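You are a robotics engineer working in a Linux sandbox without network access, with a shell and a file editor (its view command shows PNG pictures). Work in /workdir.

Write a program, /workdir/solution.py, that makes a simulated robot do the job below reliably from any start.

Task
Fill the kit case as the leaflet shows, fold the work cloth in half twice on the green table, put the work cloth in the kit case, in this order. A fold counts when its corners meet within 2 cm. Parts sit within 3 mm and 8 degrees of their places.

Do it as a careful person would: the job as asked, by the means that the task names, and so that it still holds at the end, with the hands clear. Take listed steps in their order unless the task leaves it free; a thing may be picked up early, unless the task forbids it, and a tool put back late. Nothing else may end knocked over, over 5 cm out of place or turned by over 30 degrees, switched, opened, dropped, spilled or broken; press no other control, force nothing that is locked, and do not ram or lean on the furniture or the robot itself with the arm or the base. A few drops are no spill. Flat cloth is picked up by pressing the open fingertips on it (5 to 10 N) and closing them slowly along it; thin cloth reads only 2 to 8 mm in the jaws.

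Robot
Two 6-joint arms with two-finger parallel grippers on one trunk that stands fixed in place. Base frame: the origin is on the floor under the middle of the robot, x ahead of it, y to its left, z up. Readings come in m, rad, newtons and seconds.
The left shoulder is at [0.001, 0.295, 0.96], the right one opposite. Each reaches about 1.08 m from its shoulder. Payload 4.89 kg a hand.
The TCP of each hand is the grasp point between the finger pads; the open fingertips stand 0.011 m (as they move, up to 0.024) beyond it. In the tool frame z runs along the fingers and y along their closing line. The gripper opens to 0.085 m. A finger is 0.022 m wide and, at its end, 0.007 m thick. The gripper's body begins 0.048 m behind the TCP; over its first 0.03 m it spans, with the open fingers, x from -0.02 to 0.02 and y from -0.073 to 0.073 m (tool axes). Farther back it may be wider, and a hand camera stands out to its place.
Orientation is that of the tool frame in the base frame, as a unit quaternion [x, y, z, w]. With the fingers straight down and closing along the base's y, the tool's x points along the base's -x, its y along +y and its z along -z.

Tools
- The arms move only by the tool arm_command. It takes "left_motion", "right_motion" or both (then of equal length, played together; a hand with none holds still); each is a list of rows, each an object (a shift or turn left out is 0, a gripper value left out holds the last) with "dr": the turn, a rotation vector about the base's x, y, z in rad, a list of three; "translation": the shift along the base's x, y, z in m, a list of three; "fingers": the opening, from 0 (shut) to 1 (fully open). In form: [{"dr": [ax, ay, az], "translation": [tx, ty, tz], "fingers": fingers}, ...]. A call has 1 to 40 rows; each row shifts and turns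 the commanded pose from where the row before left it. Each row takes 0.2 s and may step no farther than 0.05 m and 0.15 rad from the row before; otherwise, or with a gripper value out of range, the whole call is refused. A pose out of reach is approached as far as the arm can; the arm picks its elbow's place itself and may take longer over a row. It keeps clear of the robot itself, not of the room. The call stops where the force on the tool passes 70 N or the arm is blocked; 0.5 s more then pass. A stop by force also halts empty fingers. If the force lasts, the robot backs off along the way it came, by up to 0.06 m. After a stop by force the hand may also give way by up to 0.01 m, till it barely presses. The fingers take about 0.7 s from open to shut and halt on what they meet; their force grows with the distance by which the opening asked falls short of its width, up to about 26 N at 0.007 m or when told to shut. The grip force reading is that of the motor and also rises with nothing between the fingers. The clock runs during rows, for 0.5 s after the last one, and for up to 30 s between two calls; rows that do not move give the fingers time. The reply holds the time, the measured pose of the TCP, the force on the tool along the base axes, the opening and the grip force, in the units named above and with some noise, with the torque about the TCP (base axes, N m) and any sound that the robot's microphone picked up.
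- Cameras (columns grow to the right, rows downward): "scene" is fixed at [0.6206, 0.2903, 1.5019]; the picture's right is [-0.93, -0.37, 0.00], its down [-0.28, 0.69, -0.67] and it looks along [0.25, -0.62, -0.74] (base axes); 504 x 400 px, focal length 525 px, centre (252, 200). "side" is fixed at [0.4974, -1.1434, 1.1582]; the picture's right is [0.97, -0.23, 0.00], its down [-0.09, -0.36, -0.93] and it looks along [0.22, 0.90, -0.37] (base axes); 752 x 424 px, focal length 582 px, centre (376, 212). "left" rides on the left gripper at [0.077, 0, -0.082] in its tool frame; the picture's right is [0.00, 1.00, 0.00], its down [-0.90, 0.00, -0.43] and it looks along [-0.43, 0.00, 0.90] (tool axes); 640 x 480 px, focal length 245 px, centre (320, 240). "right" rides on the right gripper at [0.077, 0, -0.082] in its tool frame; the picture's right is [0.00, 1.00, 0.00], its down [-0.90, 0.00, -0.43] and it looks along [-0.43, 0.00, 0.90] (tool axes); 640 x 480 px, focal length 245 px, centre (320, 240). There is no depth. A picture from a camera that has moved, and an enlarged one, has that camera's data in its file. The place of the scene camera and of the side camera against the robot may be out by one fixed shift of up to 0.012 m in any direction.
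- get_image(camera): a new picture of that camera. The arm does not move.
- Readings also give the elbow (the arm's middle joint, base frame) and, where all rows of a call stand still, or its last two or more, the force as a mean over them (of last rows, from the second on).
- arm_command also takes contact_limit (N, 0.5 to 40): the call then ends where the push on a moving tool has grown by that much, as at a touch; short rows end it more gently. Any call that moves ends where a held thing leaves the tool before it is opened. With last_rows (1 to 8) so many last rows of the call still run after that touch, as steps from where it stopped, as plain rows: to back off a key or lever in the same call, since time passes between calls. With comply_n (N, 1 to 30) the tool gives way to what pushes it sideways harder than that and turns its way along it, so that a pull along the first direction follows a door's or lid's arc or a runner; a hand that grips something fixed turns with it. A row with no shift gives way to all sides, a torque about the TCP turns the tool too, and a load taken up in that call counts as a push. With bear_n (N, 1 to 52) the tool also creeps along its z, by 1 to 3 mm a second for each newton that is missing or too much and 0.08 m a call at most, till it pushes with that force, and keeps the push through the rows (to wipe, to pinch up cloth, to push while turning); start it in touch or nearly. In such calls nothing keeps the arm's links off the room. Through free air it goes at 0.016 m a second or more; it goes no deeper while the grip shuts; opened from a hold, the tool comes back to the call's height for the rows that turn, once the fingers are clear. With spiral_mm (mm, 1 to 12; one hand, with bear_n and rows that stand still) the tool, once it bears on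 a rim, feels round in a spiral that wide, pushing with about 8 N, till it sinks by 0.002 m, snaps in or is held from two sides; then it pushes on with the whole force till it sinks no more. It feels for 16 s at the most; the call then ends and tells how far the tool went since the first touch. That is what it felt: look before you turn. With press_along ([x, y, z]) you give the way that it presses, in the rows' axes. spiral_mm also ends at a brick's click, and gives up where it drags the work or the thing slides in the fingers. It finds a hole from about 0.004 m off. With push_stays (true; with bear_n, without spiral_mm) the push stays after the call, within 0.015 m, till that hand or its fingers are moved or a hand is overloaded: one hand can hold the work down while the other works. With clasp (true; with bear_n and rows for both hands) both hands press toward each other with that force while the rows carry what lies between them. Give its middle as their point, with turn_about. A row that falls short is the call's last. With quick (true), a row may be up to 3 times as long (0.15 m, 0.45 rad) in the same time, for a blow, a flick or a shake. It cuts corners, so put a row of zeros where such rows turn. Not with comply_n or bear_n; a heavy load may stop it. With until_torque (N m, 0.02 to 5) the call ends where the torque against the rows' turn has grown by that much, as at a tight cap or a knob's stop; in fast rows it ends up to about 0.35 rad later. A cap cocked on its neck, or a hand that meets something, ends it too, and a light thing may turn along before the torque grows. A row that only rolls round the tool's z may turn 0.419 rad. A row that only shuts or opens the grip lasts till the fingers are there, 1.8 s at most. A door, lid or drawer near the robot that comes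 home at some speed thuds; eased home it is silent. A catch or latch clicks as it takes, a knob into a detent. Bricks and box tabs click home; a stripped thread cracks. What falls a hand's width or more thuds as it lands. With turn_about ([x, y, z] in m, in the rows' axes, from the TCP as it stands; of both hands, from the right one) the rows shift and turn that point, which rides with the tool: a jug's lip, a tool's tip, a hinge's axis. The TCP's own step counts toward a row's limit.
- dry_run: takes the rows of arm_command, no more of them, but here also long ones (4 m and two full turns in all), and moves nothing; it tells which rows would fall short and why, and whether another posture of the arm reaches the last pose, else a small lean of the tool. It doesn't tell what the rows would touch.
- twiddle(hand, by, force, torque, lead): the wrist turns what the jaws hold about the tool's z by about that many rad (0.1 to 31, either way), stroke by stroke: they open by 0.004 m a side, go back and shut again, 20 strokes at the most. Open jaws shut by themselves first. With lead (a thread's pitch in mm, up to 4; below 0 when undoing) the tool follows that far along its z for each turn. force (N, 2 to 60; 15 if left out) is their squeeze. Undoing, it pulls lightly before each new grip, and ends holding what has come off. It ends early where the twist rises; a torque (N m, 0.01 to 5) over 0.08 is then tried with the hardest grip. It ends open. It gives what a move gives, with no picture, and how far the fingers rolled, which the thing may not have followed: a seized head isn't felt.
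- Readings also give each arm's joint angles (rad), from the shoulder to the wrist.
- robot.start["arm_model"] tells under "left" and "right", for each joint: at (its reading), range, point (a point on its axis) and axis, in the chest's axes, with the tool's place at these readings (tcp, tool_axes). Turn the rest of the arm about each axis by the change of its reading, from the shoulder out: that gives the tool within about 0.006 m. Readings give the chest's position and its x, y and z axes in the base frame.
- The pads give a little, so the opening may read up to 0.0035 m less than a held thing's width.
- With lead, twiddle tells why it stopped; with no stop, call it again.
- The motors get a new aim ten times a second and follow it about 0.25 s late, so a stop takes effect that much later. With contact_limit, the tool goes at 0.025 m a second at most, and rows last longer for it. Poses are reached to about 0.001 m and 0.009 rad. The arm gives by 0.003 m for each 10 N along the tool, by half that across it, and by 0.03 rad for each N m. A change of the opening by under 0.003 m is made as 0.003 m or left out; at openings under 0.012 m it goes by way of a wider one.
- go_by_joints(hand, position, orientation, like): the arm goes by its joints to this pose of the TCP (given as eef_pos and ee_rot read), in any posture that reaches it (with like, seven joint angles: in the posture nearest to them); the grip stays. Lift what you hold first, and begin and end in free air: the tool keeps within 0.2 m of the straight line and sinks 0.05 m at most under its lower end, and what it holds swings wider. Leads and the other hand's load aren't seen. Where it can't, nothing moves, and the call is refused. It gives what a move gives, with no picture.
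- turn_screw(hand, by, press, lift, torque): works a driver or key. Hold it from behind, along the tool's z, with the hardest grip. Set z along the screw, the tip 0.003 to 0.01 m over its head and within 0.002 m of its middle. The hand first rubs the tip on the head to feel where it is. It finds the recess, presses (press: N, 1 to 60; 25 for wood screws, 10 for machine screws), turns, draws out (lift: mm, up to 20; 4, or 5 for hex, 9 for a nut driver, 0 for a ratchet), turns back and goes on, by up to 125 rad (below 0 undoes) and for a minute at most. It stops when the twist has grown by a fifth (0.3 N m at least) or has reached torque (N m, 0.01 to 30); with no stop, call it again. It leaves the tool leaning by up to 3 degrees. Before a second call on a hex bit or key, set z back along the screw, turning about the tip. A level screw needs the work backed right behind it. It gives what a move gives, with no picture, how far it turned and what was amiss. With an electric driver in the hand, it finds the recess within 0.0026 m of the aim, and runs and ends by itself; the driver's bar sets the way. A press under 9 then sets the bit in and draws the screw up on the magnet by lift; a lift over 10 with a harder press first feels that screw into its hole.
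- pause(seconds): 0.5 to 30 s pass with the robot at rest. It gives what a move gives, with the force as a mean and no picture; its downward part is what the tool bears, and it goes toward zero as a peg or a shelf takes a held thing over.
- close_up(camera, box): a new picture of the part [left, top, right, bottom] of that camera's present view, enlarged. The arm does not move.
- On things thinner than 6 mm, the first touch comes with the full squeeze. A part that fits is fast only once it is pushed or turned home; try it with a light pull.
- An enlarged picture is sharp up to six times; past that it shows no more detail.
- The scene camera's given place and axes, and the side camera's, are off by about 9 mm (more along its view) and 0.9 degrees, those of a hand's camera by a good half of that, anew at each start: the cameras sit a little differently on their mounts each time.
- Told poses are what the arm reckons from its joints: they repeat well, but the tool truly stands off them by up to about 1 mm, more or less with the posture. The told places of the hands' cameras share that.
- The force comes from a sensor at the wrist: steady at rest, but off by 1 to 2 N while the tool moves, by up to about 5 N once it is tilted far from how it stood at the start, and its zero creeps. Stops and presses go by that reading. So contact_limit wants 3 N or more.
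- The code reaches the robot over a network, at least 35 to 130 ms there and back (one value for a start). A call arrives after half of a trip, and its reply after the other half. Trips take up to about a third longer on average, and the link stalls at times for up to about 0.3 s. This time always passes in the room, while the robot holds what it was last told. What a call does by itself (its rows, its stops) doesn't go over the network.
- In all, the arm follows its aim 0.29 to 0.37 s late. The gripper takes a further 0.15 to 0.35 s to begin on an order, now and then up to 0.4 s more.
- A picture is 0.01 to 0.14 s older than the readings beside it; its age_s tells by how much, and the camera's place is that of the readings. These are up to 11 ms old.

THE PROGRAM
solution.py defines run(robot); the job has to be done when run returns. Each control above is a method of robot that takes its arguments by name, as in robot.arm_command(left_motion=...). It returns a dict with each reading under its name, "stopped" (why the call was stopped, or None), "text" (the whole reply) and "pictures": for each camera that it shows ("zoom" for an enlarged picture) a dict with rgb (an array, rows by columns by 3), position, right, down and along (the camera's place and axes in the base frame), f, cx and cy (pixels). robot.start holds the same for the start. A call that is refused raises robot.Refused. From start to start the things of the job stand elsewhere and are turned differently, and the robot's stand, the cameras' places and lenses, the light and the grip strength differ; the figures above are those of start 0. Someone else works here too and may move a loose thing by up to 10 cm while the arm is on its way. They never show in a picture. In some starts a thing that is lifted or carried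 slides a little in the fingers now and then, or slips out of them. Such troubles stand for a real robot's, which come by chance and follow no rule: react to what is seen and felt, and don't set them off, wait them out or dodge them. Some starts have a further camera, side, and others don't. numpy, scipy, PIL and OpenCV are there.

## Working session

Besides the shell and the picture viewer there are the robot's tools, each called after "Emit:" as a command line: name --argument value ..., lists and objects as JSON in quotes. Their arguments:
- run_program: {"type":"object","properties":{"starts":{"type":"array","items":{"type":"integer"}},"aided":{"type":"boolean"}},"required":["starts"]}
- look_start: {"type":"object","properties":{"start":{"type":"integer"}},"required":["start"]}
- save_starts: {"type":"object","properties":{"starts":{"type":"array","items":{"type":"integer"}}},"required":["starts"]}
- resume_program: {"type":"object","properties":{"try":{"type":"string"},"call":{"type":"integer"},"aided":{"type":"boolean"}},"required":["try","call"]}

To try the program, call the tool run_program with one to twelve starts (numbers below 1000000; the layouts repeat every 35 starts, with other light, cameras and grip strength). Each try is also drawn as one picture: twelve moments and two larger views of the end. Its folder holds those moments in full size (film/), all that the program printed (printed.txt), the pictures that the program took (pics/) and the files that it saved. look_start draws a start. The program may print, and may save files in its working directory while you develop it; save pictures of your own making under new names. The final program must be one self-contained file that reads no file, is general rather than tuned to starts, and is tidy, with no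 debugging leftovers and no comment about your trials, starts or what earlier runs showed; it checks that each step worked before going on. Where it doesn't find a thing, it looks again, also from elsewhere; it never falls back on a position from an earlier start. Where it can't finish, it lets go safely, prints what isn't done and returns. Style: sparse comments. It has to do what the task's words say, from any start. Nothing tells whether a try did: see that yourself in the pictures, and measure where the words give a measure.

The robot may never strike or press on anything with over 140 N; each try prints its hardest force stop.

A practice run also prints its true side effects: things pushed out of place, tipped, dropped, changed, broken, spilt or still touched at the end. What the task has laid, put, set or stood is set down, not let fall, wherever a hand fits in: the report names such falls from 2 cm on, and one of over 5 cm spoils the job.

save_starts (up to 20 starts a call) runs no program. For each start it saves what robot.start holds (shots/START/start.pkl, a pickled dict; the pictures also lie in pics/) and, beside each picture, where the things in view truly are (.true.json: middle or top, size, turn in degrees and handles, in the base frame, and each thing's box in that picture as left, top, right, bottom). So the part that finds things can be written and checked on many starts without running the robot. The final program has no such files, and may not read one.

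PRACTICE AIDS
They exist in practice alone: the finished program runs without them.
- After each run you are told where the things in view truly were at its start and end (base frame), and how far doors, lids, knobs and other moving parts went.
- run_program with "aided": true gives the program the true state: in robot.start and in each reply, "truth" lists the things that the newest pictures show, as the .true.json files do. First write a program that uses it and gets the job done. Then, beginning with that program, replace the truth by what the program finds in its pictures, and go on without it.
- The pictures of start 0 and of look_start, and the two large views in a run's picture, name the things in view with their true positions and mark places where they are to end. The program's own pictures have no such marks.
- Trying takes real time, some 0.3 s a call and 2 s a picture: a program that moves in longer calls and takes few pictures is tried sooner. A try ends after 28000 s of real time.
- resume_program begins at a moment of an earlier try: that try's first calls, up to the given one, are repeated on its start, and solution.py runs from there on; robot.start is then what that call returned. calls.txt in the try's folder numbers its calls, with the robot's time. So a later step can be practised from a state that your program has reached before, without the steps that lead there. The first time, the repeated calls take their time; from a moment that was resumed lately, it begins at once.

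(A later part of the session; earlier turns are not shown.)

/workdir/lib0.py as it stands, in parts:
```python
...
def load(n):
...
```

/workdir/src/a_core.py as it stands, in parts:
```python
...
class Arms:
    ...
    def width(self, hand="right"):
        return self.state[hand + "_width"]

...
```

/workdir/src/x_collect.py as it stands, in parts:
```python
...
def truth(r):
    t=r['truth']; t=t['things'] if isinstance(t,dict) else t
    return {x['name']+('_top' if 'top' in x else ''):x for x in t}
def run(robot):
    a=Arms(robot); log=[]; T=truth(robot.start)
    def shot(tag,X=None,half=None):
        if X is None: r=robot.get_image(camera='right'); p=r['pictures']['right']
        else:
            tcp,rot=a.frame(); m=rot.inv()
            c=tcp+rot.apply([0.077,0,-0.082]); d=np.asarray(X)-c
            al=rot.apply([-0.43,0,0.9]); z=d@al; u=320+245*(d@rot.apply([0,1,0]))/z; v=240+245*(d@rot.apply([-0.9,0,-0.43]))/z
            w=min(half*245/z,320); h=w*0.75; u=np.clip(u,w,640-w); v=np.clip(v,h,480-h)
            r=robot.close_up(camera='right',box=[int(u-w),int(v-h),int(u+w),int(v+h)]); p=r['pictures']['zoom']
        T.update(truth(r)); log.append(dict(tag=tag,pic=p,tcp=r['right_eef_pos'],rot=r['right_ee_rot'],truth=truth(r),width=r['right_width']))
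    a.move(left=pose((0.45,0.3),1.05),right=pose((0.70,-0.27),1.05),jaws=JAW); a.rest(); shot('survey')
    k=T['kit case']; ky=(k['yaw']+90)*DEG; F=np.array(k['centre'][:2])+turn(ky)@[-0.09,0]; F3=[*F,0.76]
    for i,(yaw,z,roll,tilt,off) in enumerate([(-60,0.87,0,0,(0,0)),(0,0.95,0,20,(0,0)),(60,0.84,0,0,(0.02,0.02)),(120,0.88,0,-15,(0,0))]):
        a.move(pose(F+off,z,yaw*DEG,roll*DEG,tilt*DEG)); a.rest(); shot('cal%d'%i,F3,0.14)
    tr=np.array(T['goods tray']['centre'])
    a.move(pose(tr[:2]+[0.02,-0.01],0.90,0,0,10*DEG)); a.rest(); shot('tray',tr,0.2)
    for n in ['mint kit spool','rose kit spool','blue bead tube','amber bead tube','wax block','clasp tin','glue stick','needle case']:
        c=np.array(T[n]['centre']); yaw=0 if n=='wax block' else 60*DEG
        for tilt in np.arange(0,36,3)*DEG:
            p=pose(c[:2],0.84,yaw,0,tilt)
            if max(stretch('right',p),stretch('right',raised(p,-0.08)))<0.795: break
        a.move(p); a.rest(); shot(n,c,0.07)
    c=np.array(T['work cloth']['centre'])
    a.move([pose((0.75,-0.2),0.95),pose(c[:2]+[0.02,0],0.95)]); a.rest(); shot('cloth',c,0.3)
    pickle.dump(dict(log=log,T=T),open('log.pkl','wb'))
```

```bash
cd /workdir && cat f0.py && cat lib0.py && cat mont.py m2.py && ls old runs | head -150
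```

```text
Z=0.741
def Rz(a): return R.from_rotvec([0,0,a])
def ori(t,th,yaw=0): return Rz(yaw)*R.from_rotvec([0,-np.radians(th),0])*tool(np.pi/2,-np.radians(t))
def side(th,yaw=0): return Rz(yaw)*R.from_rotvec([np.radians(th),0,0])*DOWN
class Res(Two):
    def __init__(s,robot):
        Bot.__init__(s,robot); s.cams={}; s.n=-1; s.pic('side'); s.T=truth(s.last); s.pic('scene'); s.T.update(truth(s.last)); s.c0=np.array(s.T['work cloth']['centre']); s.see('start')
def slide(b,g,yaw,way):
    b.tipmove([([g[0],g[1],0.80],tool(yaw)),([g[0],g[1],0.745],tool(yaw))],fingers=1)
    b.tipmove([([g[0],g[1],0.72],tool(yaw))],contact_limit=3.5)
    rows=[{'fingers':1}]*2
    for g2,yaw2 in way:
        d=(np.array(g2)-g)*[1,1,0]; n=int(np.ceil(max(np.linalg.norm(d)/0.015,abs(yaw2-yaw)/0.08,1)))
        rows+=[{'translation':(d/n).tolist(),'dr':[0,0,(yaw2-yaw)/n]}]*n; g,yaw=np.array(g2),yaw2
    b.rows(rows,bear_n=4)
    p,r=b.pose(); b.move(p+[0,0,0.06],r)
def limits(T):
    edge=T['green table_top']['top'][0]-0.33
    k=T['kit case']; a=np.radians(k['yaw']+90); ky=min((Rz(a).apply([x,-0.1,0])+k['centre'])[1] for x in(-0.16,0.04))
    return edge,ky
def twofold(b,gl,gr,t,tr,w,xs,force=8,the=50,dz=0.022,shut=0):
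    robot=b.r
    if b.pose('left')[0][1]>0:
        b.both([(([0.45,0.0,1.0],ori(t/2,0,-np.pi/2)),(gr+[0,-0.05,0.15],ori(tr/2,0,-0.7))),((gl+[-0.05,0.05,0.2],ori(t,0,-0.5)),(gr+[0,-0.03,0.12],ori(tr,0)))],fl=0.5,fr=0.5)
    f=w/0.085; ll=0.011*np.sin(np.radians(t)); lr=0.011*np.sin(np.radians(-tr)); gl=gl-[0,0.011*np.cos(np.radians(t)),0]
    if tr: gr=gr+[0,0.011*np.cos(np.radians(tr)),0]
    b.both([((gl+[0,0.01,0.08],ori(t,0)),(gr+[0,0,0.08],ori(tr,0))),((gl+[0,0,0.012+ll],ori(t,0)),(gr+[0,0,0.012+lr],ori(tr,0)))],fl=f,fr=f,tag='over'); print(gl,gr)
    b.tipmove([(gl-[0,0,0.01],ori(t,0))],contact_limit=3.5,hand='left'); b.tipmove([(gr-[0,0,0.01],ori(tr,0))],contact_limit=3.5)
    rows=[{'fingers':f}]*3+[{'fingers':float(x)} for x in np.linspace(f,shut/0.085,9)[1:]]+[{"fingers":shut/0.085}]*4
    b.st=robot.arm_command(left_motion=rows,right_motion=rows,bear_n=force,press_along=[0,0,-1]); print(b.st['left_width'],b.st['right_width'],b.st['left_contact_force'],b.st['right_contact_force'])
    b.see('pr',half=0.25)
    L0,R0=b.tip('left'),b.tip()
    def go(pts,**kw):
        b.both([((np.array([x,L0[1],z+L0[2]]),ori(t,th)),(np.array([x,R0[1]+0.001,z+R0[2]]),ori(tr,th))) for x,z,th in pts],**kw)
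    x0=R0[0]
    go([(x0,0.06,10),(xs-0.01,0.14,35),(xs,0.13,40)],step=0.02); b.see('hang',half=0.25)
    go([(xs-0.01,0.105,40),(xs-0.06,0.08,45),(xs-0.11,0.045,the),(xs-0.14,dz,the)],step=0.012,tag='down'); b.see('down',half=0.25)
    n=R.from_rotvec([0,-np.radians(the),0]).apply([1,0,0])
    f=[{'fingers':0.1*(i+1),'translation':(n*0.003).tolist()} for i in range(4)]+[{'fingers':0.4}]*2
    b.st=robot.arm_command(left_motion=f,right_motion=f)
    go([(xs-0.17,0.04,the-5),(xs-0.18,0.10,30),(xs-0.17,0.15,20)],step=0.015); b.see('rel',half=0.25)
    ym=(L0[1]+R0[1])/2
    b.both([(([0.5,-0.1,1.0],ori(t/2,0,-0.5)),([xs-0.07,R0[1],0.9],ori(0,0,-0.7))),(([0.45,0.2,1.0],DOWN),([xs-0.07,ym,0.9],DOWN))],fr=1,fl=1); b.pic('right',[140,80,500,350])
def lay(b,end,yaw,floor,dz=0.022,th=50,extra=0.03):
    v=np.array([-np.sin(yaw),np.cos(yaw),0]); e=np.array([end[0],end[1],floor])
    def go(pts,**kw): b.tipmove([(e+v*d+[0,0,z],side(t,yaw)) for d,z,t in pts],**kw)
    go([(0.11+extra,0.17,20)],step=0.025); go([(0.11+extra,0.13,40)],step=0.012); b.see('hang')
    go([(0.10+extra,0.105,40),(0.08,0.08,45),(0.03,0.045,th),(0,dz,th)],step=0.012); b.see('down')
    n=side(th,yaw).apply([0,1,0])
    b.rows([{'fingers':0.1*(i+1),'translation':(n*0.003).tolist()} for i in range(4)]+[{'fingers':0.4}]*2)
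    go([(-0.025,dz+0.03,th),(-0.025,0.15,10)],step=0.015); b.see('rel')
def carry(b,edge,th=42,dy=0):
    K=np.array(truth(b.last)['work cloth']['corners']); print(K.tolist()); K=K[np.argsort(K[:,0])[:2]]; y=K[:,1].mean()+dy
    rot=lambda t:R.from_rotvec([0,-np.radians(t),0])*tool(-np.pi/2)
    n=R.from_rotvec([0,-np.radians(th),0]).apply([1,0,0]); w=0.06
    low=np.array([edge-0.007,y,Z+0.006])
    b.tipmove([([edge-0.03,y,0.86],rot(20)),(low+[-0.045,0,0.03]+n*w/2,rot(th-8)),(low+[-0.04,0,-0.03]+n*w/2,rot(th-3))],fingers=w/0.085,tag='pre')
    b.tipmove([(low+[-0.012,0,-0.028]+n*w/2,rot(th)),(low+n*w/2,rot(th))],step=0.01); b.see('under')
    b.rows([{'fingers':float(f),'translation':(-n*(w-0.008)/2/8).tolist()} for f in np.linspace(w,0,9)[1:]/0.085]+[{'fingers':0}]*3,tag='shut'); b.see('shut')
    p=b.tip()
    b.tipmove([(p+[0.01,0,0.05],rot(th-10)),(p+[0.06,0,0.13],rot(0)),(p+[0.08,0,0.2],rot(0))],step=0.015,tag='up'); b.see('up',half=0.3)
    k=b.T['kit case_top']; yaw=np.radians(k['yaw']+90); v=np.array([-np.sin(yaw),np.cos(yaw),0]); b.c0=np.array(k['top'])
    b.tipmove([(np.array([0.78,p[1],0.95]),tool(0)),(b.c0+v*0.06+[0,0,0.2],side(10,yaw))],step=0.025)
    lay(b,b.c0-v*0.055,yaw,0.747,dz=0.03,th=45,extra=0.0)
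    b.move([b.c0[0],b.c0[1],0.92],DOWN,fingers=1); b.pic('right',[170,100,470,325])
def draw(b,w=0.04,h=0.052,lean=25,shift=1):
    edge,ky=limits(b.T); k=b.T['kit case_top']; yaw=np.radians(k['yaw']+90); v=np.array([-np.sin(yaw),np.cos(yaw),0]); bay=np.array(k['top'])*[1,1,0]+[0,0,Z]
    K=np.array(truth(b.last)['work cloth']['corners']); c=K.mean(0); K=K[np.argsort(K[:,0])]; e=unit((K[2:].mean(0)-K[:2].mean(0))*[1,1,0]); y0=np.arctan2(e[1],e[0])
    to=bay-v*(0.1+0.045+0.065); mid=np.array([edge+0.14,to[1],Z])
    slide(b,c,y0+np.pi/2,[(mid,y0+np.pi/2),(to,yaw)]); b.c0=to
    b.move([to[0],to[1],0.9],DOWN); b.see('slid'); K=np.array(truth(b.last)['work cloth']['corners']); K=K[np.argsort(K[:,1])[2:]]
    g=K.mean(0)-v*(w/2-0.006)
    b.pinch(g,tool(yaw),w,shift=-v*(w/2-0.005)*shift,n=10); b.see('pinch'); p=b.tip(); d0=(p-bay)@v; u=np.array([v[1],-v[0],0]); ox=(p-bay)@u
    b.c0=bay-v*0.07
    def go(pts,**kw): b.tipmove([(bay+u*ox+v*d+[0,0,z],side(-t,yaw)) for d,z,t in pts],**kw)
    go([(d0+0.015,h*0.6,lean/2),(-0.125,h,lean)],step=0.012); b.see('lift')
    go([(-0.08,h,lean),(-0.04,h-0.012,lean)],step=0.012); b.see('over')
    b.c0=bay
    go([(0.02,0.03,lean),(0.052,0.022,lean)],step=0.012,tag='end'); b.see('in')
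    b.rows([{'fingers':0.1*(i+1)} for i in range(4)]+[{'fingers':0.4}]*2)
    go([(0.06,0.06,lean),(0.06,0.12,0)],step=0.015); b.see('rel')
    b.move([bay[0],bay[1],0.92],DOWN,fingers=1); b.pic('right',[170,100,470,325])
import pickle, json, glob, numpy as np
def load(n):
    s=pickle.load(open(f'/workdir/shots/{n}/start.pkl','rb'))
    th={}
    for f in glob.glob(f'/workdir/shots/{n}/pics/*.true.json'):
        for t in json.load(open(f))['things']:
            k=t['name']+('_top' if 'top' in t else '')
            th[k]=t
    return s,th
import sys,glob
from PIL import Image,ImageDraw
def mont(files,out,cols=4,w=480):
    ims=[Image.open(f).convert('RGB') for f in files]
    h=int(w*0.75); rows=(len(ims)+cols-1)//cols
    W=Image.new('RGB',(cols*w,rows*h))
    for i,(f,im) in enumerate(zip(files,ims)):
        s=min(w/im.width,h/im.height); im=im.resize((int(im.width*s),int(im.height*s)),Image.LANCZOS)
        ImageDraw.Draw(im).text((3,3),f.split('/')[-1][:-4],fill='yellow',font_size=16)
        W.paste(im,((i%cols)*w,(i//cols)*h))
    W.save(out)
if __name__=='__main__':
    d=glob.glob(f'runs/{sys.argv[1]}*')[0]
    fs=[f for f in sorted(glob.glob(d+'/pics/*.png')) if '/000_' not in f]
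    a=sys.argv[2] if len(sys.argv)>2 else ':'
    fs=eval(f'fs[{a}]') if ':' in a else [fs[int(i)] for i in a.split(',')]
    mont(fs,'v/m.png',int(sys.argv[3]) if len(sys.argv)>3 else 4,int(sys.argv[4]) if len(sys.argv)>4 else 400)
    print(len(fs))
from mont import *
import os
r=sys.argv[1]; ns=sys.argv[2].split(','); idx=[int(i) for i in sys.argv[3].split(',')]
fs=[]
for n in ns:
    f=[f for f in sorted(glob.glob(f'runs/{r}_start{n}/pics/*.png')) if '/000_' not in f]
    fs+=[f[min(i,len(f)-1)] for i in idx]
mont(fs,'v/m.png',int(sys.argv[5]) if len(sys.argv)>5 else len(idx),int(sys.argv[4]) if len(sys.argv)>4 else 320)
old:
e1.py
e10.py
e11.py
e12.py
e13.py
e14.py
e15.py
e16.py
e17.py
e18.py
e2.py
e3.py
e4.py
e5.py
e6.py
e7.py
e8.py
e9.py

runs:
003_start0
004_start3
005_start10
005_start12
005_start22
005_start3
006_start24
006_start4
006_start6
006_start7
007_start0
007_start7
008_start0
008_start4
008_start7
009_start4
010_start4
011_start4
012_start4
013_start0
013_start4
014_start0
014_start3
014_start4
014_start7
015_start4
016_start4
017_start4
018_start4
019_start4
020_start0
021_start4
022_start4
023_start4
024_start4
025_start4
026_start0
026_start1
026_start14
026_start18
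026_start19
026_start2
026_start22
026_start33
026_start5
026_start6
```

```bash
cd /workdir && python3 - <<'E'
s=open('src/x_collect.py').read()
s=s.replace("tcp=r['right_eef_pos'],rot=r['right_ee_rot'],truth=truth(r),width=r['right_width']","tcp=a.state['right_eef_pos'],rot=a.state['right_ee_rot'],truth=truth(r),width=a.width()")
s=s.replace("    tr=np.array(T['goods tray']['centre'])\n","    tr=np.array(T['goods tray']['centre'])\n")
open('src/x_collect.py','w').write(s)
E
cat src/a_core.py src/x_collect.py > solution.py; python3 -c "
from lib0 import *
s,t=load(0)
for k,v in t.items(): print(k,v)
print(s.keys()); print({k:(v if k!='rgb' else v.shape) for k,v in s['pictures']['right'].items()})
"
```

```text
kit case {'name': 'kit case', 'centre': [0.79, -0.303, 0.755], 'size': [0.2, 0.32, 0.03], 'yaw': -85.0, 'tilt': 0, 'foot_top_z': [0.74, 0.77], 'box': [63, 212, 226, 355]}
amber bead tube {'name': 'amber bead tube', 'centre': [0.814, -0.135, 0.772], 'size': [0.022, 0.022, 0.056], 'yaw': -90.0, 'tilt': 0, 'foot_top_z': [0.744, 0.8], 'box': [227, 295, 245, 320]}
rose kit spool {'name': 'rose kit spool', 'centre': [0.75, -0.135, 0.766], 'size': [0.029, 0.029, 0.044], 'yaw': -90.0, 'tilt': 0, 'foot_top_z': [0.744, 0.788], 'box': [221, 267, 243, 290]}
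mint kit spool {'name': 'mint kit spool', 'centre': [0.815, -0.069, 0.766], 'size': [0.029, 0.029, 0.044], 'yaw': -90.0, 'tilt': 0, 'foot_top_z': [0.744, 0.788], 'box': [260, 294, 278, 318]}
blue bead tube {'name': 'blue bead tube', 'centre': [0.751, -0.069, 0.772], 'size': [0.022, 0.022, 0.056], 'yaw': -90.0, 'tilt': 0, 'foot_top_z': [0.744, 0.8], 'box': [257, 270, 274, 294]}
clasp tin {'name': 'clasp tin', 'centre': [0.678, -0.133, 0.759], 'size': [0.042, 0.042, 0.03], 'yaw': -90.0, 'tilt': 0, 'foot_top_z': [0.744, 0.774], 'box': [214, 231, 242, 258]}
needle case {'name': 'needle case', 'centre': [0.872, -0.135, 0.77], 'size': [0.016, 0.016, 0.052], 'yaw': -90.0, 'tilt': 0, 'foot_top_z': [0.744, 0.796], 'box': [233, 316, 248, 339]}
glue stick {'name': 'glue stick', 'centre': [0.873, -0.069, 0.775], 'size': [0.016, 0.016, 0.062], 'yaw': -90.0, 'tilt': 0, 'foot_top_z': [0.744, 0.806], 'box': [265, 316, 277, 343]}
wax block {'name': 'wax block', 'centre': [0.679, -0.066, 0.76], 'size': [0.04, 0.024, 0.032], 'yaw': 0.0, 'tilt': 0, 'foot_top_z': [0.744, 0.776], 'box': [255, 231, 273, 258]}
work cloth {'name': 'work cloth', 'centre': [0.831, -0.6, 0.741], 'corners': [[0.706, -0.736, 0.741], [0.968, -0.719, 0.741], [0.947, -0.46, 0.741], [0.685, -0.477, 0.741]], 'top_z': 0.744, 'own_corners': [[0.685, -0.477, 0.741], [0.706, -0.736, 0.741], [0.968, -0.719, 0.741], [0.947, -0.46, 0.741]], 'lies_open': 1.0, 'box': [0, 244, 115, 348]}
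green table_top {'name': 'green table', 'top': [0.9, -0.145, 0.74], 'size': [1.2, 0.66], 'yaw': -90.0}
kit case_top {'name': 'kit case', 'top': [0.854, -0.297, 0.746], 'size': [0.186, 0.178], 'yaw': -85.0}
teal t-shirt {'name': 'teal t-shirt', 'centre': [0.757, 0.217, 0.762], 'corners': [[0.675, 0.14, 0.742], [0.837, 0.158, 0.75], [0.764, 0.332, 0.76], [0.652, 0.289, 0.755]], 'top_z': 0.81, 'own_corners': [[0.706, 0.21, 0.745], [0.725, 0.219, 0.742], [0.795, 0.16, 0.741], [0.673, 0.295, 0.741]], 'lies_open': 0.23, 'neck': [0.805, 0.261, 0.742], 'box': [357, 225, 471, 320]}
goods tray {'name': 'goods tray', 'centre': [0.769, -0.102, 0.746], 'size': [0.135, 0.27, 0.012], 'yaw': -90.0, 'tilt': 0, 'foot_top_z': [0.74, 0.752], 'box': [207, 218, 290, 331]}
dict_keys(['stopped', 'text', 'time_s', 'left_eef_pos', 'left_ee_rot', 'left_contact_force', 'left_moment', 'left_width', 'left_finger_force', 'left_joint angles', 'left_elbow', 'right_eef_pos', 'right_ee_rot', 'right_contact_force', 'right_moment', 'right_width', 'right_finger_force', 'right_joint angles', 'right_elbow', 'chest position', 'chest axes', 'pictures', 'arm_model'])
{'position': array([ 0.4212, -0.4398,  1.0902]), 'right': array([1.3e-03, 1.0e+00, 1.0e-04]), 'down': array([ 0.903 , -0.0012,  0.4296]), 'along': array([ 4.296e-01, -5.000e-04, -9.030e-01]), 'f': 244.8, 'cx': 320.0, 'cy': 240.0, 'age_s': 0.037, 'rgb': (480, 640, 3)}
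```

Emit:
run_program --starts '[0]' --aided true

```text
start 0: the program ran to its end; ended at 61 s after 45 calls; force stops 0; side effects: none; picture: runs/027_start0/film.png
truly, at the start (base frame, m): kit case middle [0.79, -0.303, 0.755], turned -85.0 degrees; amber bead tube middle [0.814, -0.135, 0.772], turned -90.0 degrees; rose kit spool middle [0.75, -0.135, 0.766], turned -90.0 degrees; mint kit spool middle [0.815, -0.069, 0.766], turned -90.0 degrees; blue bead tube middle [0.751, -0.069, 0.772], turned -90.0 degrees; clasp tin middle [0.678, -0.133, 0.759], turned -90.0 degrees; needle case middle [0.872, -0.135, 0.77], turned -90.0 degrees; glue stick middle [0.873, -0.069, 0.775], turned -90.0 degrees; wax block middle [0.679, -0.066, 0.76], turned 0.0 degrees; work cloth middle [0.831, -0.6, 0.741], its own corners [[0.685, -0.477, 0.741], [0.706, -0.736, 0.741], [0.968, -0.719, 0.741], [0.947, -0.46, 0.741]], 100% lying open; green table top [0.9, -0.145, 0.74], turned -90.0 degrees; kit case top [0.854, -0.297, 0.746], turned -85.0 degrees; teal t-shirt middle [0.757, 0.217, 0.762], its own corners (two of the hem, then the upper outer ends) [[0.706, 0.21, 0.745], [0.725, 0.219, 0.742], [0.795, 0.16, 0.741], [0.673, 0.295, 0.741]], the middle of its top edge [0.805, 0.261, 0.742], 23% lying open; goods tray middle [0.769, -0.102, 0.746], turned -90.0 degrees
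truly, at the end (base frame, m): kit case middle [0.79, -0.303, 0.755], turned -85.0 degrees; amber bead tube middle [0.814, -0.135, 0.772], turned -90.0 degrees; rose kit spool middle [0.75, -0.135, 0.766], turned -90.0 degrees; mint kit spool middle [0.815, -0.069, 0.766], turned -90.0 degrees; blue bead tube middle [0.751, -0.069, 0.772], turned -90.0 degrees; clasp tin middle [0.678, -0.133, 0.759], turned -90.0 degrees; needle case middle [0.872, -0.135, 0.77], turned -90.0 degrees; glue stick middle [0.873, -0.069, 0.775], turned -90.0 degrees; wax block middle [0.679, -0.066, 0.76], turned 0.0 degrees; work cloth middle [0.831, -0.6, 0.741], its own corners [[0.685, -0.477, 0.741], [0.706, -0.736, 0.741], [0.968, -0.719, 0.741], [0.947, -0.46, 0.741]], 100% lying open; green table top [0.9, -0.145, 0.74], turned -90.0 degrees; kit case top [0.854, -0.297, 0.746], turned -85.0 degrees; teal t-shirt middle [0.757, 0.217, 0.762], its own corners (two of the hem, then the upper outer ends) [[0.706, 0.21, 0.745], [0.725, 0.219, 0.742], [0.795, 0.16, 0.741], [0.673, 0.295, 0.741]], the middle of its top edge [0.805, 0.261, 0.742], 23% lying open
```

```bash
cd /workdir && ls runs/027_start0 runs/027_start0/pics | head -60; python3 mont.py 027 : 4 480
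```

```text
runs/027_start0:
calls.txt
film
film.png
log.pkl
pics
printed.txt
solution.py

runs/027_start0/pics:
000_left.json
000_left.png
000_right.json
000_right.png
000_scene.json
000_scene.png
000_side.json
000_side.png
003_right.json
003_right.png
007_zoom.json
007_zoom.png
011_zoom.json
011_zoom.png
014_zoom.json
014_zoom.png
018_zoom.json
018_zoom.png
022_zoom.json
022_zoom.png
026_zoom.json
026_zoom.png
029_zoom.json
029_zoom.png
033_zoom.json
033_zoom.png
036_zoom.json
036_zoom.png
040_zoom.json
040_zoom.png
044_zoom.json
044_zoom.png
047_zoom.json
047_zoom.png
051_zoom.json
051_zoom.png
055_zoom.json
055_zoom.png
15
```

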